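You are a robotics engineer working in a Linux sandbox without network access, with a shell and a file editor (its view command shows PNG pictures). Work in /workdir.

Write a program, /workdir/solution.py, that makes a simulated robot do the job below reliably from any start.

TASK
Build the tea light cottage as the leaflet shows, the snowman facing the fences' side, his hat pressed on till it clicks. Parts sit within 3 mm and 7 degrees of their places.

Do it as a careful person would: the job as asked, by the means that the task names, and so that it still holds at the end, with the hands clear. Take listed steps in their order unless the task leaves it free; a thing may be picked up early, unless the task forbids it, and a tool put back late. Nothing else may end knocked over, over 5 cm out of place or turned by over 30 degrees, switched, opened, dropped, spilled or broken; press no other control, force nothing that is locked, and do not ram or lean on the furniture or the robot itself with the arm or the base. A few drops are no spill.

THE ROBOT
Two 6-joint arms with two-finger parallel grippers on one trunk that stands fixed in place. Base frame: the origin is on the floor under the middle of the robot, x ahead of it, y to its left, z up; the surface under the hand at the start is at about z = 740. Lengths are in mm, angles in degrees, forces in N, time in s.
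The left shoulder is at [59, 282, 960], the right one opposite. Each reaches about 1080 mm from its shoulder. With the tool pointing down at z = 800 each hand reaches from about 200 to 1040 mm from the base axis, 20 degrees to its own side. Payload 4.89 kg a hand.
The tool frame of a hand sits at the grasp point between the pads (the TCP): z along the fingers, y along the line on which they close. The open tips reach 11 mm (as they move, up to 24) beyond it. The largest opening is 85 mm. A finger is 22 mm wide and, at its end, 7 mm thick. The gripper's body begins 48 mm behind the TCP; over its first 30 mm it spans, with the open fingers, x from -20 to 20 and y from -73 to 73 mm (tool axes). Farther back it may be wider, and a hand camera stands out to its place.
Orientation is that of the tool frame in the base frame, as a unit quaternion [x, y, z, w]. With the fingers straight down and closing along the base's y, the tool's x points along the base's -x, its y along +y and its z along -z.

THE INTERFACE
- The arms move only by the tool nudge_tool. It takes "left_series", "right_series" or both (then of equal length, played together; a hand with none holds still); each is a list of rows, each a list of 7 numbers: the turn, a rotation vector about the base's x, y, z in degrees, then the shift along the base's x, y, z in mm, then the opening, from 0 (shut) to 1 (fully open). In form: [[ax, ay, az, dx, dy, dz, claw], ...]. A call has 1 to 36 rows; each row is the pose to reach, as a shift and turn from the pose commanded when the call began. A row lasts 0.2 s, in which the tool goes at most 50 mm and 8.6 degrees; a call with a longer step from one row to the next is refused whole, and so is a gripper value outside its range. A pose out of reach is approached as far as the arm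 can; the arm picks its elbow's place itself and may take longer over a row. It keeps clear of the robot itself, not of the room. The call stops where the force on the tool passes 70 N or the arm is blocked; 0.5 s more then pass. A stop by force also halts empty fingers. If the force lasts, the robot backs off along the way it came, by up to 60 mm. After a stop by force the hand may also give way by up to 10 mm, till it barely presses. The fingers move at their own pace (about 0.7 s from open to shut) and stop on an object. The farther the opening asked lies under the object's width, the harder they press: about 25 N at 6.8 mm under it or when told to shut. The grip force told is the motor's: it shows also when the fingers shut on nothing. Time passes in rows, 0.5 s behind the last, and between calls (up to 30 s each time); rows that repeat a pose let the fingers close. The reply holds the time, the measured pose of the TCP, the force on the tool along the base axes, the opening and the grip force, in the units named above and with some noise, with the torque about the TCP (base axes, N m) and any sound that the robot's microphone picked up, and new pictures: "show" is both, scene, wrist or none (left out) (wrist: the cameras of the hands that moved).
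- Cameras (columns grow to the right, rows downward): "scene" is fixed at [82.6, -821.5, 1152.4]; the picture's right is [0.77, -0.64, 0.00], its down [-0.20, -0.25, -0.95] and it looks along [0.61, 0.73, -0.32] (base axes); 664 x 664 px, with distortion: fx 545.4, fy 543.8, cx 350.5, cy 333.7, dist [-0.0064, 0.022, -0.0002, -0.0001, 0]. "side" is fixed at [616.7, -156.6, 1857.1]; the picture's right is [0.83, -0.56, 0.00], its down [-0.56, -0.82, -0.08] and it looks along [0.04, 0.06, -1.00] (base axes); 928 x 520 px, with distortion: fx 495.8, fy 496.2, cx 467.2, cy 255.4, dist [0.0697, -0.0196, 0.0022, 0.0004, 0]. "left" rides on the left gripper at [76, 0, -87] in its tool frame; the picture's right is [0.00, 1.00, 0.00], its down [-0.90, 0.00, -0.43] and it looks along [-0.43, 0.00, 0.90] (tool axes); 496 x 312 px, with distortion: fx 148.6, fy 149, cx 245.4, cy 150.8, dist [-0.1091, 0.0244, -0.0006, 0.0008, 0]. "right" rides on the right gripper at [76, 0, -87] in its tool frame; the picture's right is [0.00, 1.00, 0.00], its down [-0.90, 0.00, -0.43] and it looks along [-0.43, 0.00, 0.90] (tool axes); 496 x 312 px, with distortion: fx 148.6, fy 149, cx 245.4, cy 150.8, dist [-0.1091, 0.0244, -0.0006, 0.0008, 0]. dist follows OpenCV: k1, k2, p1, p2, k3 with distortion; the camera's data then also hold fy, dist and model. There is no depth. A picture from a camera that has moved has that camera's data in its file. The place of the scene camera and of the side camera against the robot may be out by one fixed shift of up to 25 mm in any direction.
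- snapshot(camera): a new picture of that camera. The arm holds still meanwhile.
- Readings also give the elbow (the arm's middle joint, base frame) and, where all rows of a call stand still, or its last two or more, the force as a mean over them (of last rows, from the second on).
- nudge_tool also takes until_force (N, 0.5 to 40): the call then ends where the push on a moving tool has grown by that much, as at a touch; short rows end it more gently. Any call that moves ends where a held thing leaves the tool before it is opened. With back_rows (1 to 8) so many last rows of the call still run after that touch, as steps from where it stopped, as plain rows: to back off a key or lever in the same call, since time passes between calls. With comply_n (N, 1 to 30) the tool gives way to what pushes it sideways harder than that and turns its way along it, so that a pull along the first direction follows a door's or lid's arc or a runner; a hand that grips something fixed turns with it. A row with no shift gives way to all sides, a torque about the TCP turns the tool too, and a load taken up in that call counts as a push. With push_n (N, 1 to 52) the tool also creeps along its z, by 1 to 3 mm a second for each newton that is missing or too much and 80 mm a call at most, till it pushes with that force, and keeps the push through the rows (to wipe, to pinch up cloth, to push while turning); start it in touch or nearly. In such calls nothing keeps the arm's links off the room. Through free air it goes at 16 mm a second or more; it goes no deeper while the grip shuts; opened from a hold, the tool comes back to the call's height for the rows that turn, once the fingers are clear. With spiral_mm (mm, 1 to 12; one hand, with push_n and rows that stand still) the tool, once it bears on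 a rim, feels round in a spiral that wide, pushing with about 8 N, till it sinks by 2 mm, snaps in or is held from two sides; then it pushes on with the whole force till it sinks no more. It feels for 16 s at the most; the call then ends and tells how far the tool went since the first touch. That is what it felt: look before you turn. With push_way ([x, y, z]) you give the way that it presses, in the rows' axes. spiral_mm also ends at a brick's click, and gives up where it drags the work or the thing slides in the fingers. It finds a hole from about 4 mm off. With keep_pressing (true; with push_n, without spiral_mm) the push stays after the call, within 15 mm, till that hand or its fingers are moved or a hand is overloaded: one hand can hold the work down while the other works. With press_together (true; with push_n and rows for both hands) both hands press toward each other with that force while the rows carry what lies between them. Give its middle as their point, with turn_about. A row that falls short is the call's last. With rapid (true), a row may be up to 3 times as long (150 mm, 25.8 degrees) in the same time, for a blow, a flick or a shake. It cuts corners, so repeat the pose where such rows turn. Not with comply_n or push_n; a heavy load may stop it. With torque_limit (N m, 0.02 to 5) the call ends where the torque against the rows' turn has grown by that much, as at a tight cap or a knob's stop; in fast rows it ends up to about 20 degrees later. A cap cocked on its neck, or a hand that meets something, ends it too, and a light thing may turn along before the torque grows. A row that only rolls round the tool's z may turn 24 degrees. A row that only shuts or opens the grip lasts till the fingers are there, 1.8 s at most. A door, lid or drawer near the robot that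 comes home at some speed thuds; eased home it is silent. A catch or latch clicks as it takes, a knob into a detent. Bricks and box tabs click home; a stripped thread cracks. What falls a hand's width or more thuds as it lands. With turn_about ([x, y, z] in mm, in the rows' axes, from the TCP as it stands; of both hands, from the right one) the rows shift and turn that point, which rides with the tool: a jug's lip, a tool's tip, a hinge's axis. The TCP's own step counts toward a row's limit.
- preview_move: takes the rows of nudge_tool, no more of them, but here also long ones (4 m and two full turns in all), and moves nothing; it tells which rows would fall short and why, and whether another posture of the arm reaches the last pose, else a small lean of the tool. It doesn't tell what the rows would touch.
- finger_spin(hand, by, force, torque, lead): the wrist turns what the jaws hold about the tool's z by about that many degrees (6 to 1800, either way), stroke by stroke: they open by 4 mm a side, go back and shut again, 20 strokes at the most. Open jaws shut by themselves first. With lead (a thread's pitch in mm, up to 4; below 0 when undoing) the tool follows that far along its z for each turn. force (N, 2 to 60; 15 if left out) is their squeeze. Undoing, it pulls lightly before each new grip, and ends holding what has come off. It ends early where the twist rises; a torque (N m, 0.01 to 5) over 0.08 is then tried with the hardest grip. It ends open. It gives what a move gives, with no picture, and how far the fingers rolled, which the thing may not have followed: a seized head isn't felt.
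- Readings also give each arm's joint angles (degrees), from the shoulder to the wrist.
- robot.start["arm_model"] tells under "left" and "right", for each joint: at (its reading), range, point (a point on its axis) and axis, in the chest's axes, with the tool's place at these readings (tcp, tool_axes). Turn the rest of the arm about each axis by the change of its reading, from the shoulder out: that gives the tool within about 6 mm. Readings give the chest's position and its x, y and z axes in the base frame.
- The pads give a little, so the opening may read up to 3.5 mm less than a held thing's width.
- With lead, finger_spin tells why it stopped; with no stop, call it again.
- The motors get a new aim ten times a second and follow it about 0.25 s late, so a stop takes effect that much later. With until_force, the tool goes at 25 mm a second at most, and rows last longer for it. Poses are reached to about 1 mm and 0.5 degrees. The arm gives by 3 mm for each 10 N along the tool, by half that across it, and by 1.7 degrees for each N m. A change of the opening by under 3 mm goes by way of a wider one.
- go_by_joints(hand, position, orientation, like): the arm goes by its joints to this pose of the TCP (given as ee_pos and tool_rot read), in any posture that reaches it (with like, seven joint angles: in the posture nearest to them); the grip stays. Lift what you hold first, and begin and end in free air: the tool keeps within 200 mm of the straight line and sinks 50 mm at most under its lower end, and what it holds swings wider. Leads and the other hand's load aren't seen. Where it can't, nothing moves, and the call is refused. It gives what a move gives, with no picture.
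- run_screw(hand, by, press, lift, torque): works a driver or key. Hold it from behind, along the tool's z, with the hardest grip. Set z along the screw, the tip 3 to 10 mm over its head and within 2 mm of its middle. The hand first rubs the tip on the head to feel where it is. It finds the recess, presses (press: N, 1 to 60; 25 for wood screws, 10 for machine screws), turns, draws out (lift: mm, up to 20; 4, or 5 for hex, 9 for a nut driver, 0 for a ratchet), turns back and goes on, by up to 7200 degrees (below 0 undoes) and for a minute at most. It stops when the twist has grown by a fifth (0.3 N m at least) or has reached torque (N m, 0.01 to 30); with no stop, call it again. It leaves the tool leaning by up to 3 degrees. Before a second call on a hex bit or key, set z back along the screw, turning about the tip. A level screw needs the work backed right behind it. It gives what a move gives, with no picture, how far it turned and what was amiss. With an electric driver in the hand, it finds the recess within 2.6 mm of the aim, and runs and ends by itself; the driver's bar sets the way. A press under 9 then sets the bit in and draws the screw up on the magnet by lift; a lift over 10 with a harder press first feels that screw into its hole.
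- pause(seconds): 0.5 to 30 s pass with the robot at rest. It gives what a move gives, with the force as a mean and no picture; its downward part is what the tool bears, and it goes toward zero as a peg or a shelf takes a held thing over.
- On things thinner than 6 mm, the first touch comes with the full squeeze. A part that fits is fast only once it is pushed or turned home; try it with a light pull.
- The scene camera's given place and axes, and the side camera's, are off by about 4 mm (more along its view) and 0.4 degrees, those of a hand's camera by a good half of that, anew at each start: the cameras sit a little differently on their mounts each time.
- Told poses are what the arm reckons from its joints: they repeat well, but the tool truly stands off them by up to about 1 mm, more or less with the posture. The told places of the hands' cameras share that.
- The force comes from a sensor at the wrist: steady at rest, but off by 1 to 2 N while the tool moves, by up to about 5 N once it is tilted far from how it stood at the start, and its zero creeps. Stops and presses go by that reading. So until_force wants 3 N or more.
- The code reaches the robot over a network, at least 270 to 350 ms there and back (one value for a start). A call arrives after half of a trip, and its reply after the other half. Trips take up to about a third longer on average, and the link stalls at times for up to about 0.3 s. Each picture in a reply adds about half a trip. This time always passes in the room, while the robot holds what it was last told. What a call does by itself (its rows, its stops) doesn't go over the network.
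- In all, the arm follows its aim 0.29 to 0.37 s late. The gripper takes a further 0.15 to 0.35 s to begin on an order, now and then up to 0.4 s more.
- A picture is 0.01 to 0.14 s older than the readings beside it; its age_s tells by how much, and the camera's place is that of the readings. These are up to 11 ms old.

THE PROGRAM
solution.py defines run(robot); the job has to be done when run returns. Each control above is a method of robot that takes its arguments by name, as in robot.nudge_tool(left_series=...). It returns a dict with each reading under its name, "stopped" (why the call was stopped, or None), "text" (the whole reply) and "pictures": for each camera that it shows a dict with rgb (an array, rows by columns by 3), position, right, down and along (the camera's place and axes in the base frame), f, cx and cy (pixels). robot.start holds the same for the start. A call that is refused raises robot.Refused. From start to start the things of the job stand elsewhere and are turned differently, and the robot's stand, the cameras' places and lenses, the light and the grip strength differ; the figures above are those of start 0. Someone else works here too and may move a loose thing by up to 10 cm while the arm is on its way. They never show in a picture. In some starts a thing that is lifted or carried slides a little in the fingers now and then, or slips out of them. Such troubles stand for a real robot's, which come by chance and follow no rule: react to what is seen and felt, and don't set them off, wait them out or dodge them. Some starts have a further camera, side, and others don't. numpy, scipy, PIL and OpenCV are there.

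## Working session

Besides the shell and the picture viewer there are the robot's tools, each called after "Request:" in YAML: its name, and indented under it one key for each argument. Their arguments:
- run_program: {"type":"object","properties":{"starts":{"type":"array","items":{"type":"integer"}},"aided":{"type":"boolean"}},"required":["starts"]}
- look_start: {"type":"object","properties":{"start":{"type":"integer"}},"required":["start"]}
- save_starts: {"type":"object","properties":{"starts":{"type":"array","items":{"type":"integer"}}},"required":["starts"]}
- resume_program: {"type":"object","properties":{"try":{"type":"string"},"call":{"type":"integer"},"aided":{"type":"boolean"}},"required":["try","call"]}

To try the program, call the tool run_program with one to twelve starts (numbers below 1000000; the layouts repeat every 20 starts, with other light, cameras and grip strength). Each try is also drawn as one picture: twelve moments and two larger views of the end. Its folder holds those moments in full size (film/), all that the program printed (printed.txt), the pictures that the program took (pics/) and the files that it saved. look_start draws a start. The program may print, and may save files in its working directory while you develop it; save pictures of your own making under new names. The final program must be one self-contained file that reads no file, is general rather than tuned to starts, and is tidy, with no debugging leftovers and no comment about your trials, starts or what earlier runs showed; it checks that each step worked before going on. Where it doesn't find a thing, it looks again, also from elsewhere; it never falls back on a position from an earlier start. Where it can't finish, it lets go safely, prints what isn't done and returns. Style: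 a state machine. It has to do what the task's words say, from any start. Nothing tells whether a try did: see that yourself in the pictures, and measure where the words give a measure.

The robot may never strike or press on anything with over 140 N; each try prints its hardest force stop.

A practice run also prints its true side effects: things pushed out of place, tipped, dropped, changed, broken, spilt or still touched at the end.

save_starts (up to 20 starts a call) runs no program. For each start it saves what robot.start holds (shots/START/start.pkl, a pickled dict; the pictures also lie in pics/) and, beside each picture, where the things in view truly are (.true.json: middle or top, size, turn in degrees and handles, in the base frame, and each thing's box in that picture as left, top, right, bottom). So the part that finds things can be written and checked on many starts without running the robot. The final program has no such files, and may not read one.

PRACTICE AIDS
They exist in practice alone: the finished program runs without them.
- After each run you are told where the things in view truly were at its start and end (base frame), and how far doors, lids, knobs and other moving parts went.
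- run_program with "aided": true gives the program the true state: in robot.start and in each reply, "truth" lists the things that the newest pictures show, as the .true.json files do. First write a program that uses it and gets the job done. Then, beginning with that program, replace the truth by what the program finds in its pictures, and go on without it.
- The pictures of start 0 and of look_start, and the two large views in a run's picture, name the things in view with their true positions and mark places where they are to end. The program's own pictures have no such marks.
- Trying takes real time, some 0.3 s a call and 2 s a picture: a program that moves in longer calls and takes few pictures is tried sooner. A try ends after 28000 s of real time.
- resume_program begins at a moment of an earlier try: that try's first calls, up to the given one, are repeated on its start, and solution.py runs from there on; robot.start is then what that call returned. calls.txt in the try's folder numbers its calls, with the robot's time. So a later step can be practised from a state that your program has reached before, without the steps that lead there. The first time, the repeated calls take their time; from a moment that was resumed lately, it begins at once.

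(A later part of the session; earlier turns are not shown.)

```bash
cd /workdir; cat src/a_geometry.py src/b_models.py
```

```text
"""Builds the tea light cottage of the leaflet with two arms and their hand cameras.

Every thing is modelled as a union of convex pieces. The models are found and fitted in the
pictures, and they serve to plan grips and paths that touch nothing else. A state machine takes
each part through finding, picking, aligning, seating and checking. Units: mm, degrees, N.
"""
import copy
import functools
import itertools
from dataclasses import dataclass, field, replace
from enum import Enum, auto

import cv2
import numpy as np
from numpy.linalg import inv, norm
from scipy.spatial import ConvexHull
from scipy.spatial.transform import Rotation

# ------------------------------------------------------------------------------------- poses

X, Y, Z = np.eye(3)


def pose(position=(0, 0, 0), axes=np.eye(3)):
    matrix = np.eye(4)
    matrix[:3, :3] = axes
    matrix[:3, 3] = position
    return matrix


def shift(x=0.0, y=0.0, z=0.0):
    return pose((x, y, z))


def turn(axis, degrees=1.0):
    return pose(axes=Rotation.from_rotvec(np.multiply(axis, degrees), degrees=True).as_matrix())


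def about(point, motion):
    return pose(point) @ motion @ pose(np.negative(point))


def apply(matrix, points):
    return np.asarray(points) @ matrix[:3, :3].T + matrix[:3, 3]


def rotation_vector(matrix):
    return Rotation.from_matrix(matrix[:3, :3]).as_rotvec(degrees=True)


def twist(values):
    """The pose for three shifts and a rotation vector."""
    return pose(values[:3]) @ turn(values[3:])


def heading(matrix):
    return np.degrees(np.arctan2(matrix[1, 0], matrix[0, 0]))


def lean(matrix):
    return np.degrees(np.arccos(np.clip(matrix[2, 2], -1, 1)))


def unit(vectors):
    return vectors / (norm(vectors, axis=-1, keepdims=True) + 1e-12)


# ------------------------------------------------------------------------------------ solids

def box(x, y, z):
    """Corners of a box; each extent is a pair of limits or a half size."""
    limits = [(-span, span) if np.isscalar(span) else span for span in (x, y, z)]
    return np.array(list(itertools.product(*limits)), float)


def plate(outline, half_thickness):
    return np.array([(x, y, z) for x, z in outline for y in (-half_thickness, half_thickness)])


def lathe(profile, sides=20):
    angles = np.arange(sides) * 2 * np.pi / sides
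    swell = 2 / (1 + np.cos(np.pi / sides))
    return np.array([(r * swell * np.cos(a), r * swell * np.sin(a), z)
                     for r, z in profile for a in angles])


def mirrored(outline):
    return [(sign * x, z) for x, z in outline for sign in (-1, 1)]


class Shape:
    """A union of convex pieces, each given as (corners, colour) or (corners, colour, top's)."""

    def __init__(self, pieces):
        planes, colours, edges, edge_faces, triangles, triangle_faces = [], [], [], [], [], []
        self.source, self.pieces = pieces, []
        for corners, *names in pieces:
            hull = ConvexHull(corners)
            faces, face_of = np.unique(hull.equations.round(5) + 0.0, axis=0, return_inverse=True)
            face_of = face_of.ravel() + len(planes)
            for k, j in zip(*np.nonzero(face_of[:, None] < face_of[hull.neighbors])):
                edges.append(corners[np.delete(hull.simplices[k], j)])
                edge_faces.append((face_of[k], face_of[hull.neighbors[k, j]]))
            self.pieces.append(np.arange(len(faces)) + len(planes))
            planes.extend(faces)
            colours.extend(COLOUR_NAMES.index(names[-1 if face[2] > 0.7 else 0]) for face in faces)
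            triangles.extend(corners[hull.simplices])
            triangle_faces.extend(face_of)
        self.normals, self.offsets = np.array(planes)[:, :3], np.array(planes)[:, 3]
        self.colours = np.array(colours)
        self.edges, self.edge_faces = np.array(edges), np.array(edge_faces)
        self.creased = self.normals[self.edge_faces].prod(1).sum(1) < 0.85
        self.triangles, self.triangle_faces = np.array(triangles), np.array(triangle_faces)
        self.hubs = np.array([(piece[0].min(0) + piece[0].max(0)) / 2 for piece in pieces])
        self.spans = np.array([norm(piece[0] - hub, axis=1).max()
                               for piece, hub in zip(pieces, self.hubs)])
        corners = np.vstack([piece[0] for piece in pieces])
        self.corners = corners[ConvexHull(corners).vertices]
        self.middle, self.half = (corners.min(0) + corners.max(0)) / 2, np.ptp(corners, axis=0) / 2
        self.radius = norm(corners - self.middle, axis=1).max()

    def cast(self, eye, rays):
        """Per ray from the eye: the inverse range of the first hit (0: none) and its face."""
        nearness, face = np.zeros(len(rays)), np.zeros(len(rays), int)
        gaps = -(self.normals @ eye + self.offsets) + 1e-9
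        scaled = self.normals / gaps[:, None]
        for faces, passing in zip(self.pieces, rays_passing(eye, rays, self.hubs, self.spans)):
            index = np.flatnonzero(passing)
            front, back = faces[gaps[faces] < 0], faces[gaps[faces] > 0]
            if len(index) and len(front):
                entries = scaled[front] @ rays[index].T
                entry = entries.min(0)
                hit = entry > np.maximum((scaled[back] @ rays[index].T).max(0), nearness[index])
                nearness[index[hit]] = entry[hit]
                face[index[hit]] = front[entries[:, hit].argmin(0)]
        return nearness, face

    def distance(self, points):
        """A lower bound on each point's distance from the shape, negative inside it."""
        heights = self.normals @ points.T + self.offsets[:, None]
        return np.min([heights[faces].max(0) for faces in self.pieces], axis=0)

    def skin(self):
        """Points strewn over the outer surface, their faces and the area that each stands for."""
        random = np.random.default_rng(0)
        a, b, c = self.triangles.transpose(1, 0, 2)
        areas = norm(np.cross(b - a, c - a), axis=1) / 2
        odds = areas * RARITY[self.colours[self.triangle_faces]]
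        pick = random.choice(len(areas), 4000, p=odds / odds.sum())
        points = (random.dirichlet((1, 1, 1), len(pick))[..., None] * self.triangles[pick]).sum(1)
        faces = self.triangle_faces[pick]
        outer = self.distance(points + 0.02 * self.normals[faces]) > 0
        return points[outer], faces[outer], (odds.sum() * areas / odds)[pick][outer] / len(pick)

    def frame(self):
        """Points along all the edges, for tests of clearance."""
        points = np.vstack([np.linspace(a, b, min(int(norm(b - a) / 5), 40) + 2) for a, b in self.edges])
        points = points[self.distance(points) > -0.3]
        return points[np.unique((points / 2.5).round(), axis=0, return_index=True)[1]]


def rays_passing(eye, rays, hubs, spans):
    """For each ball, which of the unit rays pass through it."""
    ways = hubs - eye
    tangents = (ways ** 2).sum(1) - spans ** 2
    return ways @ rays.T > np.where(tangents > 0, np.sqrt(np.abs(tangents)), -1e9)[:, None]


@dataclass(eq=False)
class Body:
    name: str
    shape: Shape
    pose: np.ndarray

    @property
    def middle(self):
        return apply(self.pose, self.shape.middle)

    @property
    def corners(self):
        return apply(self.pose, self.shape.corners)

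    def at(self, new_pose):
        return Body(self.name, self.shape, new_pose)


def gap(body, obstacles, enough=15.0):
    """A lower bound on the body's distance from the obstacles, up to what is enough."""
    middle = body.middle
    for other in obstacles:
        if enough > -3 and norm(other.middle - middle) < body.shape.radius + other.shape.radius + enough:
            for first, second in ((body, other), (other, body)):
                points = apply(inv(second.pose) @ first.pose, first.shape.frame)
                near = (np.abs(points - second.shape.middle) < second.shape.half + enough).all(1)
                if near.any():
                    enough = min(enough, second.shape.distance(points[near]).min())
    return enough


def trace(bodies, eye, rays):
    """Per ray: inverse range, index of the body hit (-1: none), colour class and shaded colour."""
    nearness, owner = np.zeros(len(rays)), np.full(len(rays), -1)
    colour, upness = np.zeros(len(rays), int), np.ones(len(rays))
    passes = rays_passing(eye, rays, np.array([body.middle for body in bodies]),
                          np.array([body.shape.radius for body in bodies]))
    for k, (body, passing) in enumerate(zip(bodies, passes)):
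        index = np.flatnonzero(passing)
        if len(index):
            near, face = body.shape.cast(apply(inv(body.pose), eye), rays[index] @ body.pose[:3, :3])
            hit = near > nearness[index]
            index, face = index[hit], face[hit]
            nearness[index], owner[index], colour[index] = near[hit], k, body.shape.colours[face]
            upness[index] = body.shape.normals[face] @ body.pose[2, :3]
    return nearness, owner, colour, ALBEDO[colour] * np.maximum(0.63 + 0.37 * upness, 0.45)[:, None]


# ------------------------------------------------------------------------------------ models

# Colours as a camera shows a level face, with the table's own colour as the unit.
COLOURS = {
    'table': (1.0, 1.0, 1.0), 'snow': (1.07, 1.09, 1.13), 'white': (1.13, 1.11, 1.08),
    'cream': (1.13, 1.09, 1.01), 'wood': (0.7, 0.57, 0.42), 'peg': (1.05, 0.9, 0.71),
    'brown': (0.52, 0.39, 0.28), 'hole': (0.24, 0.2, 0.15), 'red': (0.78, 0.23, 0.23),
    'green': (0.35, 0.5, 0.36), 'black': (0.26, 0.26, 0.26), 'brass': (0.92, 0.77, 0.42),
    'flame': (1.2, 0.95, 0.55), 'carrot': (1.15, 0.68, 0.42), 'plaid': (0.78, 0.73, 0.72),
    'paper': (1.2, 1.17, 1.12), 'grey': (0.85, 0.85, 0.85), 'pink': (0.96, 0.72, 0.7), 'hand': (0.24, 0.24, 0.24)}
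COLOUR_NAMES = list(COLOURS)
ALBEDO = np.array(list(COLOURS.values()))
RARITY = np.array([{'hole': 12, 'brass': 4, 'flame': 4, 'carrot': 8, 'peg': 2, 'paper': 1e-6}.get(name, 1)
                   for name in COLOURS])
PLAIN = ~np.isin(COLOUR_NAMES, ('plaid', 'paper', 'grey', 'pink', 'hand'))

TABLE_Z = 740.0
PLINTH, TRAY = 20.0, 16.0  # their thickness
SOCKET = 10.0  # how deep a peg or tab sits in them
SOCKETS = {'post': (5.5, 5.5), 'snowman': (5.5, 5.5), 'fir': (8.5, 4.5), 'fence': (15.5, 3.5),
           'side wall': (34.5, 3.5), 'door gable': (39.5, 3.5), 'window gable': (39.5, 3.5)}


def spot(x, y, z=-SOCKET, degrees=0):
    return shift(x, y, z) @ turn(Z, degrees)


# The leaflet's steps in their order: each part and its place on the plinth, whose front is -y.
STEPS = [('tea light', spot(0, 22, 0)),
         ('post', spot(-45, -18)), ('post', spot(45, -18, degrees=90)),
         ('post', spot(45, 62, degrees=180)), ('post', spot(-45, 62, degrees=270)),
         ('window gable', spot(0, 62, 0)), ('door gable', spot(0, -18, 0)),
         ('side wall', spot(-45, 22, 0, 90)), ('side wall', spot(45, 22, 0, 90)),
         ('snowman', spot(95, -18)), ('hat', spot(95, -18, 45)),
         ('roof', spot(0, 22, 122)), ('chimney', spot(0, 22, 138.5)),
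         ('fir', spot(-100, 45)), ('fir', spot(100, 45)),
         ('fence', spot(-88, -70)), ('fence', spot(88, -70))]
SLOTS = {
    'small tray': [('post', spot(x, -80)) for x in (-93, -31, 31, 93)] + [
        ('side wall', spot(-60, 10)), ('side wall', spot(60, 10)),
        ('window gable', spot(-60, 85)), ('door gable', spot(60, 85))],
    'large tray': [('snowman', spot(-115, 100))] + [
        (name, spot(x, 85, degrees=90))
        for name, x in (('fence', -60), ('fence', -5), ('fir', 55), ('fir', 115))]}


def plinth_pieces():
    arc = [(125.7 + 9 * np.cos(a), 76.7 + 9 * np.sin(a)) for a in np.linspace(0, np.pi / 2, 5)]
    slab = [(sx * x, sy * y, z) for x, y in arc for sx, sy, z in box(1, 1, (-PLINTH, 0))]
    holes = [apply(place, box(*SOCKETS[name], (SOCKET - 1, SOCKET + 0.05)))
             for name, place in STEPS if place[2, 3] < 0]
    ring = apply(STEPS[0][1], lathe([(20, 0), (23, 0), (20, 5), (23, 5)], 16)).reshape(4, 16, 3)
    return ([(np.array(slab), 'wood', 'snow')] + [(hole, 'hole') for hole in holes]
            + [(ring[:, [k - 1, k]].reshape(-1, 3), 'brass') for k in range(16)])


def tray_pieces(half_length, half_width, slots):
    return [(box(half_length, half_width, (-TRAY, 0)), 'wood')] + [
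        (apply(slot, box(*SOCKETS[name], (SOCKET - 1, SOCKET + 0.05))), 'hole') for name, slot in slots]


def leaflet_pieces():
    """The leaflet leans back along +x on its stand; its boldest pictures help to find it."""
    pictures = [((-174, -66), (18, 87), 'grey'), ((-148, -90), (36, 86), 'plaid'),
                ((30, 55), (40, 67), 'red'), ((13, 39), (51, 84), 'plaid'),
                ((58, 68), (58, 76), 'green'), ((1, 13), (43, 62), 'green'),
                ((65, 84), (38, 49), 'brown'), ((16, 35), (26, 37), 'brown'),
                ((168, 200), (128, 168), 'pink'), ((88, 120), (113, 168), 'pink'),
                ((-94, -70), (218, 249), 'red'), ((-176, -149), (214, 245), 'pink'),
                ((-87, -72), (136, 149), 'red'), ((74, 88), (138, 152), 'black'),
                ((44, 59), (172, 187), 'black'), ((-78, 196), (282, 301), 'grey')]
    return [(plate([(3.5, 6), (153.5, 266), (220, 0), (8, 0)], 210), 'paper')] + [
        (apply(turn(Y, 30), box((-0.3 - 0.01 * k, 1), y, z)), colour)
        for k, (y, z, colour) in enumerate(pictures)]


def post_pieces():
    body = (10, 86)
    return [(box(5, 5, (0, 10)), 'peg'), (box((-10, 4.5), (-10, 4.5), body), 'white'),
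            (box((4.5, 10), (-10, -3.4), body), 'white'), (box((-10, -3.4), (4.5, 10), body), 'white'),
            (box((3.4, 10), (3.4, 10), body), 'white')]


def panel(half_width, height, opening, sill, lintel):
    """A board with an opening in its middle."""
    return [box((-half_width, -opening), 3, (0, height)), box((opening, half_width), 3, (0, height)),
            box(opening, 3, (0, sill)), box(opening, 3, (lintel, height))]


def mullions(opening, sill, lintel):
    return [box(1.2, 3, (sill, lintel)), box(opening, 3, 1.2) + (0, 0, (sill + lintel) / 2)]


def wall_pieces():
    return [(piece, 'red') for piece in panel(34, 78, 14, 23, 57) + mullions(14, 23, 57)]


def gable_pieces(door):
    peak = plate(mirrored([(39, 89)]) + [(0, 122)], 3)
    pieces = panel(39, 89, 13, 8, 55.6) if door else panel(39, 89, 14, 44, 80) + mullions(14, 44, 80)
    return [(piece, 'red') for piece in pieces + [peak]]


def fence_pieces():
    picket = plate(mirrored([(5, 11), (5, 39)]) + [(0, 45)], 3)
    pieces = [box(15, 3, (0, 11)), box(33, 3, (11, 18)), box(33, 3, (28, 34))]
    return [(piece, 'brown') for piece in pieces + [picket + (14 * k, 0, 0) for k in range(-2, 3)]]


def fir_pieces():
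    tiers = [[(8, 0), (8, 10)], [(11, 10), (11, 19.5)], [(26, 19.5), (15.2, 46.5)],
             [(20.8, 46.5), (9.7, 71)], [(13.7, 71), (0.1, 101)]]
    return [(plate(mirrored(tier), 4), 'green') for tier in tiers]


def snowman_pieces():
    """The snowman faces along -y."""
    coal = lathe([(0.8, -1.3), (1.5, 0), (0.8, 1.3)], 6)
    nose = apply(turn(X, 90), lathe([(2.0, 10.5), (0.4, 18.5)], 8)) + (0, 0, 46)
    spots = [(-4.2, -10.6, 50), (4.2, -10.6, 50), (0, -15.8, 26), (0, -15.8, 19)]
    return [(box(5, 5, (0, 10)), 'peg'), (lathe([(11, 10), (16, 15), (16, 31), (10, 37)]), 'white'),
            (lathe([(11, 37), (12, 38), (12, 39.5), (11, 40.5)]), 'red'),
            (lathe([(10, 40), (11.5, 42), (11.5, 52), (8, 55)]), 'white'),
            (lathe([(3, 55), (3, 61), (2, 62.5)], 10), 'peg'), (nose, 'carrot')
            ] + [(coal + place, 'black') for place in spots]


def roof_pieces():
    """The ridge runs along y; the origin lies where the two undersides meet."""
    slabs = [plate([(0, 0), (side * 68.5, -57.5), (side * 71.7, -53.7), (side * 3.2, 3.8)], 62)
             for side in (-1, 1)]
    return [(slab, 'white', 'plaid') for slab in slabs] + [
        (box(7, 62, (1, 16.5)), 'white'), (box(4, 4, (16, 29)), 'peg'),
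        (plate([(0, 0), (-19, -16), (19, -16)], 35), 'wood')]


def chimney_pieces():
    return [(box(10, 10, (0, 24)), 'red'), (box(12, 12, (24, 29)), 'white'),
            (box(4.4, 4.4, (-0.05, 29.05)), 'hole')]


def light_pieces():
    return [(lathe([(19, 0), (19, 15), (18, 16)], 24), 'cream'),
            (lathe([(2, 16), (3.5, 22), (3.1, 26), (0.5, 34)], 8), 'flame')]


def hat_pieces():
    return [(lathe([(14, 0), (14, 2.3)]), 'black'), (lathe([(9, 2), (9, 19)]), 'black')]


OPEN = 85  # the gripper's largest opening


def fingertip(opening):
    """How far the fingertips reach beyond the TCP."""
    return np.sqrt(57.15 ** 2 - (opening / 2 - 4.9) ** 2) - 32.5


@functools.lru_cache(maxsize=None)
def hand_shape(opening):
    """The gripper with its camera and the wrist's end, in the tool frame."""
    inner, tip = opening / 2, fingertip(opening)
    closure = np.radians(46) * (1 - opening / OPEN)
    knuckle = (inner + 25.5, tip - 50.5)
    crank = (30.6 + 31.7 * np.cos(closure - 0.12), -83.5 + 31.7 * np.sin(closure - 0.12))

    def link(half_width, radius, *joints):
        rim = lathe([(radius, -half_width), (radius, half_width)], 8)[:, [2, 0, 1]]
        return np.vstack([rim + (0, *joint) for joint in joints])

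    finger = [box(11, (inner, inner + 6.6), (tip - 37.5, tip)),
              np.vstack([box(7.5, (inner + 6, inner + 13), (tip - 42, tip - 12)),
                         box(7.5, (inner + 6, inner + 8.5), (tip - 12, tip - 4))]),
              link(13.5, 6.5, (inner + 7.5, tip - 44), knuckle), link(15, 7, knuckle, crank),
              link(19.5, 6.5, (inner + 7.5, tip - 44), (13.2, -77.5)), link(12, 8, crank, (30.6, -83.5))]
    body = [np.vstack([box(14, 21, (-66, -65)), box(31, 43, (-100, -82)), box(37.5, 38, (-140, -110))]),
            lathe([(40, -200), (40, -130)], 10), box((-54, -28), 18, (-135, -77))]
    camera = [box((66, 102), 22, (-122, -79)), box((30, 80), 10, (-150, -110))]
    pieces = finger + [piece * (1, -1, 1) for piece in finger] + body + camera
    return Shape([(piece, 'hand') for piece in pieces])


@dataclass
class Pinch:
    """Where pads can hold a part: the point between them, their directions about z, the width."""
    point: tuple
    headings: tuple
    width: float
    depths: tuple  # how far the fingertips may reach beyond the point, the best first
    cost: float = 0.0


@dataclass(eq=False)
class Kind:
    """A sort of thing: its shape, how it can stand and how it can be held."""
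    name: str
    shape: Shape
    symmetry: int = 1  # how many turns about z leave it the same
    lookalikes: int = 1  # how many turns about z leave it nearly the same
    swivel: float = 180  # how far it may be turned from facing the robot
    slotted: bool = False  # comes in a tray's slot
    entry: float = 0.0  # how far above its place it meets what guides it there
    pinches: tuple = ()


FLAT, EDGE, SQUARE, ROUND = (0,), (90,), (0, 90), tuple(range(0, 180, 15))
GABLE_PINCHES = (Pinch((0, 0, 104), FLAT, 6, (14, 8)), Pinch((0, 0, 72), EDGE, 78, (3, -3, -6), 3))
KINDS = {kind.name: kind for kind in (
    Kind('plinth', Shape(plinth_pieces()), lookalikes=2),
    Kind('large tray', Shape(tray_pieces(140, 135, SLOTS['large tray'])), lookalikes=4),
    Kind('small tray', Shape(tray_pieces(125, 125, SLOTS['small tray'])), lookalikes=4),
    Kind('leaflet', Shape(leaflet_pieces()), swivel=30),
    Kind('tea light', Shape(light_pieces()), 24, entry=5,
         pinches=(Pinch((0, 0, 11), ROUND, 38, (3, 0, -3)),)),
    Kind('post', Shape(post_pieces()), lookalikes=4, slotted=True, entry=SOCKET,
         pinches=(Pinch((0, 0, 72), SQUARE, 20, (12, 6, 0)), Pinch((0, 0, 45), SQUARE, 20, (6, 0), 2))),
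    Kind('window gable', Shape(gable_pieces(door=False)), 2, slotted=True, entry=76, pinches=GABLE_PINCHES),
    Kind('door gable', Shape(gable_pieces(door=True)), 2, slotted=True, entry=76, pinches=GABLE_PINCHES),
    Kind('side wall', Shape(wall_pieces()), 2, slotted=True, entry=76,
         pinches=(Pinch((0, 0, 68), FLAT, 6, (10, 5)), Pinch((0, 0, 58), EDGE, 68, (3, -3, -6), 3))),
    Kind('snowman', Shape(snowman_pieces()), lookalikes=18, entry=SOCKET,
         pinches=(Pinch((0, 0, 24), ROUND[3:-2], 32, (7, 3)), Pinch((0, 0, 47), ROUND[4:-3], 23, (5, 2), 1))),
    Kind('hat', Shape(hat_pieces()), 24, entry=7.5, pinches=(Pinch((0, 0, 12), ROUND, 18, (7, 3, -1)),)),
    Kind('roof', Shape(roof_pieces()), 2, entry=16,
         pinches=tuple(Pinch((0, y, 9), EDGE, 14, (6, 3, 0), abs(y) / 20) for y in (0, -25, 25))),
    Kind('chimney', Shape(chimney_pieces()), 4, entry=12.5,
         pinches=(Pinch((0, 0, 22), SQUARE, 24, (10, 5, 0)),)),
    Kind('fir', Shape(fir_pieces()), 2, slotted=True, entry=SOCKET,
         pinches=(Pinch((0, 0, 72), FLAT, 8, (12, 5)), Pinch((0, 0, 46.5), EDGE, 41.6, (3, -2, -5), 3))),
    Kind('fence', Shape(fence_pieces()), 2, slotted=True, entry=SOCKET,
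         pinches=(*(Pinch((x, 0, 33), FLAT, 6, (12, 6), abs(x) / 28) for x in (0, -14, 14)),
                  Pinch((0, 0, 30), EDGE, 66, (3, -3, -6), 3))))}
TABLE = Shape([(box(1500, 1500, (-30, 0)), 'table')])
```

```bash
cd /workdir; cat src/c_vision.py; cat src/e_arm.py
```

```text
# ---------------------------------------------------------------------------------- pictures

GAMMA = 2.2


@functools.lru_cache(maxsize=None)
def pixel_rays(lens, width, height):
    """The unit ray of each pixel in the camera's axes."""
    fx, fy, cx, cy, *distortion = lens
    pixels = np.mgrid[:height, :width][::-1].reshape(2, -1, 1).transpose(1, 2, 0).astype(float)
    flat = cv2.undistortPointsIter(pixels, np.array([[fx, 0, cx], [0, fy, cy], [0, 0, 1]]),
                                   np.array(distortion), None, None, (3, 40, 1e-6))
    return unit(np.dstack([flat.reshape(height, width, 2), np.ones((height, width))])).astype('f4')


def sample(image, pixels, method=cv2.INTER_LINEAR):
    """The image's values at pixel positions of any array shape."""
    flat = pixels.reshape(-1, 2).astype('f4')
    padded = np.resize(flat, (len(flat) // 1024 + 1, 1024, 2))
    values = cv2.remap(image, padded, None, method, borderMode=cv2.BORDER_REPLICATE)
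    return values.reshape(-1, *image.shape[2:])[:len(flat)].reshape(pixels.shape[:-1] + image.shape[2:])


@dataclass(eq=False)
class Camera:
    """What is learnt about a hand camera: the error of its mount, and its colour cast."""
    mount: np.ndarray = field(default_factory=pose)
    white: np.ndarray = field(default_factory=lambda: np.full(3, 170.0))


class View:
    """One picture with its camera's place and the hand that stands in it."""

    def __init__(self, picture, camera, hand):
        self.camera, self.hand = camera, hand
        self.told = pose(picture['position'], Rotation.from_matrix(
            np.transpose([picture['right'], picture['down'], picture['along']])).as_matrix())
        self.lens = (picture['f'], picture.get('fy', picture['f']), picture['cx'], picture['cy'],
                     *picture.get('dist', np.zeros(5)))
        self.rgb = np.asarray(picture['rgb'])
        self.size = np.array(self.rgb.shape[1::-1])

    @property
    def pose(self):
        return self.told @ self.camera.mount

    @property
    def eye(self):
        return self.pose[:3, 3]

    def image(self):
        return cv2.GaussianBlur((self.rgb / self.camera.white).astype('f4'), (0, 0), 0.6)

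    def light(self):
        """The picture in linear light, where blur leaves an edge in its place."""
        return cv2.GaussianBlur((self.rgb / self.camera.white).astype('f4') ** GAMMA, (0, 0), 0.6)

    def project(self, points):
        return self.project_local(*np.moveaxis(apply(inv(self.pose), points), -1, 0))

    def project_local(self, x, y, z):
        fx, fy, cx, cy, k1, k2, p1, p2, k3 = map(float, self.lens)
        depth = np.maximum(z, 1e-2)
        x, y = np.clip(x / depth, -3, 3), np.clip(y / depth, -3, 3)
        r2 = x * x + y * y
        gain = 1 + r2 * (k1 + r2 * (k2 + r2 * k3)) + 2 * (p1 * y + p2 * x)
        return np.stack([fx * (x * gain + p2 * r2) + cx, fy * (y * gain + p1 * r2) + cy], -1)

    def rays(self, pixels):
        return unit(sample(pixel_rays(self.lens, *self.size), pixels) @ self.pose[:3, :3].T)

    def exposed(self, colours):
        return np.minimum(colours, 255 / self.camera.white)

    def holds(self, pixels, margin=0):
        return ((pixels >= margin) & (pixels <= self.size - 1 - margin)).all(-1)


class Outline:
    """Points on the edges of some bodies that a view should show, with the colour step at each."""

    def __init__(self, bodies, view, scene, shadowed=False):
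        self.view = view
        eye, segments = view.eye, []
        for body in bodies:
            shape = body.shape
            facing = (shape.normals @ apply(inv(body.pose), eye) + shape.offsets > 0)[shape.edge_faces]
            shown = facing.any(1) & (shape.creased | ~facing.all(1))
            segments.append(apply(body.pose, shape.edges[shown]))
        starts, ends = np.vstack(segments).transpose(1, 0, 2)
        lengths = norm(view.project(ends) - view.project(starts), axis=1).clip(1e-3, 400)
        counts = np.ceil(lengths ** 0.8 / 1.5).astype(int)
        edge = np.repeat(np.arange(len(counts)), counts)
        along = (np.arange(len(edge)) - (counts.cumsum() - counts)[edge] + 0.5) / counts[edge]
        ways = (ends - starts)[edge]
        points = starts[edge] + along[:, None] * ways
        pixels = view.project(points)
        across = unit(view.project(points + 0.1 * unit(ways)) - pixels)[:, ::-1] * (1, -1)
        inside = view.holds(pixels, 4)
        points, pixels, across, edge = points[inside], pixels[inside], across[inside], edge[inside]
        probes = [unit(points - eye), view.rays(pixels - 0.6 * across), view.rays(pixels + 0.6 * across)]
        nearness, owner, classes, colour = (
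            np.split(values, 3) for values in trace([view.hand, *bodies, *scene], eye, np.vstack(probes)))
        self.step = view.exposed(colour[2]) - view.exposed(colour[1])
        jump = np.abs(nearness[2] - nearness[1]) > 0.06 * np.maximum(nearness[1], nearness[2])
        keep = (nearness[0] * (norm(points - eye, axis=1) - 0.6) < 1) & (owner[1] != 0) & (owner[2] != 0)
        keep &= (norm(self.step, axis=1) > 0.05) | jump
        if shadowed:
            self.step = ALBEDO[classes[2]] - ALBEDO[classes[1]]
        self.points, self.across, self.step = points[keep], across[keep], self.step[keep]
        self.share = np.minimum(lengths / counts / 1.5, 1)[edge][keep]

    def responses(self, pixels, offsets):
        """How strongly the picture steps in the expected way, at offsets across each edge."""
        spots = np.r_[offsets[:2] - 1, offsets] + 0.5
        profile = sample(self.view.light, pixels[:, None] + spots[:, None] * self.across[:, None],
                         cv2.INTER_CUBIC)
        level = np.maximum(profile.mean(1, keepdims=True), 0.03)
        slope = (profile[:, 2:] - profile[:, :-2]) / (GAMMA * level ** (1 - 1 / GAMMA))
        size = norm(self.step, axis=1, keepdims=True)
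        trust = size ** 2 / (size ** 2 + 0.25 ** 2)
        return trust * (slope * unit(self.step)[:, None]).sum(2) + (1 - trust) * norm(slope, axis=2)

    def match(self, pixels, reach):
        """The offset of the likeliest edge within reach of each pixel, and its strength."""
        offsets = np.arange(-np.ceil(reach) - 0.5, np.ceil(reach) + 0.6, 0.5)
        response = self.responses(pixels, offsets)
        left, middle, right = response[:, :-2], response[:, 1:-1], response[:, 2:]
        peaks = np.where((middle > left) & (middle >= right), np.maximum(middle, 0), 0)
        best = (np.sqrt(peaks) * np.exp(-(offsets[1:-1] / reach) ** 2)).argmax(1)
        left, middle, right, strength = (values[np.arange(len(best)), best]
                                         for values in (left, middle, right, peaks))
        fraction = 0.25 * (right - left) / np.maximum(2 * middle - left - right, 1e-6)
        return offsets[1:-1][best] + fraction.clip(-0.25, 0.25), strength

    def jacobian(self, points, frame):
        """How far each edge moves across itself, per mm and degree of a motion in the frame."""
        base = self.view.project(points)
        gradient = np.stack([((self.view.project(points + 0.01 * axis) - base) * self.across).sum(1)
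                             for axis in frame[:3, :3].T], 1) / 0.01
        return np.hstack([gradient, np.radians(np.cross(apply(inv(frame), points), gradient))])


def fit(bodies, views, scene, spread, frame=None, reaches=(4, 2.5, 1.5), mount_spread=None, shadowed=False):
    """Moves the bodies, as one, so that their edges fall on those in the views.

    spread is the prior's deviation for three shifts and three turns in the frame. With
    mount_spread the error of the camera's mount is fitted too. Returns which part of the
    expected edges was found in place.
    """
    frame = pose(bodies[0].middle) if frame is None else frame
    scene = [body for body in scene if body not in bodies]
    prior = 1 / np.maximum(np.r_[spread, mount_spread or np.zeros(6)], 1e-4) ** 2
    state, camera = np.zeros(12), views[0].camera
    first_poses, first_mount = [body.pose for body in bodies], camera.mount
    motion = np.eye(4)
    for reach in reaches:
        outlines = [Outline(bodies, view, scene, shadowed) for view in views]
        outlines = [(outline, apply(inv(motion), outline.points)) for outline in outlines]
        for _ in range(3):
            rows, misses, weights, strengths, expected = [np.zeros((0, 12))], [[]], [[]], [[]], [[]]
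            for outline, first_points in outlines:
                points = apply(motion, first_points)
                miss, strength = outline.match(outline.view.project(points), reach)
                rows.append(np.hstack([outline.jacobian(points, frame),
                                       -outline.jacobian(points, outline.view.pose)]))
                misses.append(miss)
                weights.append(outline.share * strength ** 2 / (strength ** 2 + 0.06 ** 2) / 0.6 ** 2)
                strengths.append(strength)
                expected.append(outline.share * norm(outline.step, axis=1).clip(0.2, 0.4) ** 2)
            rows, misses, weights, expected = map(np.concatenate, (rows, misses, weights, expected))
            change = np.zeros(12)
            for scale in (0.6, 0.4, 0.3, 0.3):
                robust = weights / (1 + ((misses - rows @ change) / (scale * reach)) ** 2)
                information = rows.T * robust @ rows + np.diag(prior)
                change = np.linalg.solve(information, rows.T * robust @ misses - prior * state)
            state += change
            motion = frame @ twist(state[:6]) @ inv(frame)
            for body, first_pose in zip(bodies, first_poses):
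                body.pose = motion @ first_pose
            if mount_spread:
                camera.mount = first_mount @ twist(state[6:])
    met = (np.abs(misses - rows @ change) < 0.8) & (np.concatenate(strengths) > 0.025)
    return expected @ met / (expected.sum() + 1e-6)


def traits(image):
    """Brightness contrast and hue, in which shadows count for little."""
    red, green, blue = np.moveaxis(np.log(image + 0.2), 2, 0)
    brightness = (red + green + blue) / 3
    return np.dstack([brightness - 0.8 * cv2.GaussianBlur(brightness, (0, 0), 3.5),
                      1.2 * (red - green), 1.2 * (green - blue)])


@dataclass
class Merit:
    """How much better the views are explained with a body than without it."""
    gain: float  # the fall of the squared error
    share: float  # which part of the error around the body that is
    energy: float  # the square sum of what it adds, small where it is hardly in view
    body: Body


def imprint(body, view, scene, margin):
    """In a window round the body: what it adds, what the scene leaves unexplained, its pixels."""
    pixels = view.project(body.corners)
    low = np.maximum(pixels.min(0) - margin, 0).astype(int)
    high = np.minimum(pixels.max(0) + margin + 1, view.size).astype(int)
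    if (high - low).min() < margin + 4:
        return None
    fine = 2 if np.prod(high - low) < 9000 else 1
    columns, rows = ((np.arange(a * fine, b * fine) + 0.5) / fine - 0.5 for a, b in zip(low, high))
    rays = view.rays(np.dstack(np.meshgrid(columns, rows)).reshape(-1, 2))
    near, owner, _, behind = trace([view.hand, *scene], view.eye, rays)
    own_near, _, _, own = trace([body], view.eye, rays)
    covered = own_near > near

    def shrunk(values):
        image = values.reshape(len(rows), len(columns), -1).astype('f4')
        return cv2.resize(image, tuple(high - low), interpolation=cv2.INTER_AREA)

    def seen(colours):
        blurred = cv2.GaussianBlur(shrunk(colours ** GAMMA), (0, 0), 0.9) ** (1 / GAMMA)
        return traits(view.exposed(blurred)).astype('f4')

    around = np.ones((5, 5))
    clear = (cv2.dilate(shrunk((owner == 0) & ~covered), around) == 0)[..., None]
    counted = (cv2.dilate(shrunk(covered), around) > 0)[..., None] & clear
    without = seen(behind)
    return ((seen(np.where(covered[:, None], own, behind)) - without) * counted,
            (traits(view.image[low[1]:high[1], low[0]:high[0]]) - without) * clear, counted.astype('f4'))


def merit(body, views, scene, shifts=np.zeros((1, 3))):
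    """The merit of the body at the best of some small shifts."""
    scene = [other for other in scene if other is not body]
    product, unexplained, energy = np.zeros(len(shifts)), np.zeros(len(shifts)), 0.0
    for view in views:
        moves = (view.project(body.middle + shifts) - view.project(body.middle)).clip(-40, 40)
        pad = int(np.ceil(np.abs(moves).max()))
        layers = imprint(body, view, scene, 8 + pad)
        if layers:
            added, rest, counted = layers
            rest = np.pad(rest, ((pad, pad), (pad, pad), (0, 0)))
            product += sample(cv2.matchTemplate(rest, added, cv2.TM_CCORR), moves + pad)
            unexplained += sample(cv2.matchTemplate((rest ** 2).sum(2), counted, cv2.TM_CCORR), moves + pad)
            energy += (added ** 2).sum()
    gain = 2 * product - energy
    share = gain / (unexplained + 8)
    k = (share - 0.002 * norm(shifts, axis=1)).argmax()
    return Merit(gain[k], share[k], energy, body.at(pose(shifts[k]) @ body.pose))


def grid(reach, step, first=X, second=Y):
    """Shifts that cover a square."""
    steps = np.arange(-reach, reach + step / 2, step)
    return np.array([a * first + b * second for a in steps for b in steps])


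# -------------------------------------------------------------------------------------- arms

DOWN = turn(Y, 180)
CAMERA_AT = (76, 0, -87)
PARKING = {'left': (430, 290, 1050), 'right': (430, -400, 1050)}


class Trouble(Exception):
    """A move could not be planned, or it did not go as planned."""


class Dropped(Trouble):
    """The held part has left the fingers."""


def tool_pose(state):
    """The pose for a position, a tilt about x and y, and a turn about the vertical."""
    return pose(state[:3]) @ turn((*state[3:5], 0)) @ turn(Z, state[5]) @ DOWN


def tool_state(tool):
    tilt = unit(np.cross(-Z, tool[:3, 2])) * lean(tool @ DOWN)
    return np.r_[tool[:3, 3], tilt[:2], heading(turn(-tilt) @ tool @ DOWN)]


def leg(start, end, step=30.0):
    """The poses on the way from one tool state to another."""
    count = max(norm((end - start)[:3]) / step, (norm((end - start)[3:5]) + abs(end - start)[5]) / 7.5)
    return [tool_pose(state) for state in np.linspace(start, end, int(count + 0.99) + 1)[1:]]


def hand_at(tool, opening):
    return Body('hand', hand_shape(int(np.clip(round(opening), 0, OPEN))), tool)


@dataclass
class Posture:
    stretch: float  # from the shoulder to the wrist's first joint
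    roll: float  # the angle of the last joint
    joints: np.ndarray  # the middles of the wrist's three joints, and a point of the forearm


class Arm:
    """One arm: what it has been told, what it reads, what it holds and how it gets somewhere."""

    def __init__(self, robot, side):
        self.robot, self.side, self.camera = robot, side, Camera()
        self.shoulder = np.add(robot.start['chest position'], robot.start['arm_model'][side]['point'][0])
        self.parking = pose(PARKING[side]) @ DOWN
        self.load = self.grip = None
        self.read(robot.start)
        self.aim, self.opening = self.tool, min(self.width, OPEN)

    def read(self, reply):
        self.reply = reply
        self.tool = pose(reply[f'{self.side}_ee_pos'],
                         Rotation.from_quat(reply[f'{self.side}_tool_rot']).as_matrix())
        self.width = reply[f'{self.side}_width']
        if self.load:
            self.load.pose = self.tool @ inv(self.grip)

    def hold(self, body):
        self.load, self.grip, self.held_width = body, inv(body.pose) @ self.tool, self.width

    def posture(self, tool, slack=0.0):
        """How the arm stands with the tool there; None if that is near or beyond its limits."""
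        wrist = tool[:3, 3] - 242 * tool[:3, 2]
        (x, y, _), offset = wrist - self.shoulder, -134 * np.sign(self.shoulder[1])
        if np.hypot(x, y) < 260 - slack:
            return None
        bearing = np.arctan2(y, x) - np.arcsin(offset / np.hypot(x, y))
        left = np.array([-np.sin(bearing), np.cos(bearing), 0])
        link = np.cross(tool[:3, 2], left)
        if norm(link) < 0.45 - slack / 100:
            return None
        link = unit(link)
        roll = np.degrees(np.arctan2(link @ tool[:3, 1], -link @ tool[:3, 0]))
        first = wrist - 100 * link - offset * left
        stretch = norm(first - self.shoulder)
        if stretch > 800 + slack or abs(roll) > 163 + slack:
            return None
        forearm = first + 0.3 * (self.shoulder - first)
        return Posture(stretch, roll, np.array([wrist, wrist - 100 * link, first, forearm]))

    def room(self, tool, opening, obstacles, enough=15.0):
        """The free space round the hand and the wrist at a pose; below zero if out of reach."""
        posture = self.posture(tool, 10)
        if posture is None:
            return -100.0
        for body in obstacles:
            if norm(posture.joints - body.middle, axis=1).min() < body.shape.radius + 80:
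                enough = min(enough, body.shape.distance(apply(inv(body.pose), posture.joints)).min() - 58)
        return gap(hand_at(tool, opening), obstacles, enough)

    def clear(self, poses, obstacles, margin):
        """Whether the hand and its load keep the margin at all these poses."""
        opening = self.width if self.load else self.opening
        return all(self.room(tool, opening, obstacles, margin) >= margin
                   and (not self.load or gap(self.load.at(tool @ inv(self.grip)), obstacles, margin) >= margin)
                   for tool in poses)

    def route(self, goal, obstacles):
        """The lowest free way to the goal: up, across and down."""
        obstacles = [body for body in obstacles if body is not self.load]
        start, end = tool_state(self.aim), tool_state(goal)
        spin = (end[5] - start[5] + 180) % 360 - 180
        detours = sorted(itertools.product((0, 25, 50, 80, 120, 170), (0, 70, 150)), key=sum)
        for (margin, narrows), (rise, inset), way in itertools.product(
                ((14, 3), (6, 0)), detours, (spin, spin - np.copysign(360, spin))):
            end[5] = start[5] + way
            up, over = (np.r_[state[:2] + inset * unit(self.shoulder[:2] - state[:2]),
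                              max(start[2], end[2]) + rise, state[3:]] for state in (start, end))
            legs = leg(start, up), leg(up, over), leg(over, end)
            postures = [self.posture(tool, 10) for tool in itertools.chain(*legs)]
            if (all(postures) and all(abs(a.roll - b.roll) < 90 for a, b in zip(postures, postures[1:]))
                    and self.clear(legs[0][-1:] + leg(up, over, 20), obstacles, margin)
                    and self.clear(legs[0] + legs[2], obstacles, narrows)):
                return sum(legs, [])
        raise Trouble(f'the {self.side} arm finds no free way')

    def send(self, poses, opening=None, look=False, **options):
        """One call along the poses; an opening is taken up at the end. Returns why it stopped."""
        openings = [self.opening] * len(poses)
        if opening is not None:
            self.opening = min(opening, OPEN)
        extra = (opening is not None) + 2 * look + (not poses)
        poses, openings = poses + ([self.aim] + poses)[-1:] * extra, openings + [self.opening] * extra
        rows = [[*rotation_vector(tool @ inv(self.aim)), *(tool - self.aim)[:3, 3], width / OPEN]
                for tool, width in zip(poses, openings)]
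        if look:
            options['show'] = 'wrist'
        self.read(self.robot.nudge_tool(**{f'{self.side}_series': np.array(rows).tolist()}, **options))
        stopped, way = self.reply['stopped'], unit((poses[-1] - self.aim)[:3, 3])
        self.aim = poses[-1]
        if stopped and 'until_force' in options:
            self.aim = pose(way * (way @ (self.tool - self.aim)[:3, 3])) @ self.aim
        if 'push_n' in options or (stopped and norm((self.tool - self.aim)[:3, 3]) > 2):
            self.aim = self.tool
        if self.load and self.width < min(self.held_width / 2, self.held_width - 3):
            raise Dropped(f'the {self.load.name} has slipped out of the fingers')
        return stopped

    def follow(self, poses, opening=None, look=False):
        """Goes along the poses through free air; with look, it returns the view from the end."""
        while True:
            now, poses = poses[:20], poses[20:]
            stopped = self.send(now) if poses else self.send(now, opening, look)
            if stopped:
                raise Trouble(stopped)
            if not poses:
                return self.view() if look else None

    def line(self, goal, step=30.0):
        start, end = tool_state(self.aim), tool_state(goal)
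        end[5] = start[5] + (end[5] - start[5] + 180) % 360 - 180
        return leg(start, end, step)

    def view(self):
        return View(self.reply['pictures'][self.side], self.camera, hand_at(self.tool, self.width))

    def vantage(self, tool, obstacles):
        """The pose, or one a little above or nearer, at which the open hand is well clear."""
        inward = unit((self.shoulder - tool[:3, 3]) * (1, 1, 0))
        for rise, inset in sorted(itertools.product((0, 25, 50, 90), (0, 35, 80)), key=sum):
            trial = pose(rise * Z + inset * inward) @ tool
            if self.posture(trial) and self.room(trial, OPEN, obstacles, 10) >= 10:
                return trial
        return None
```

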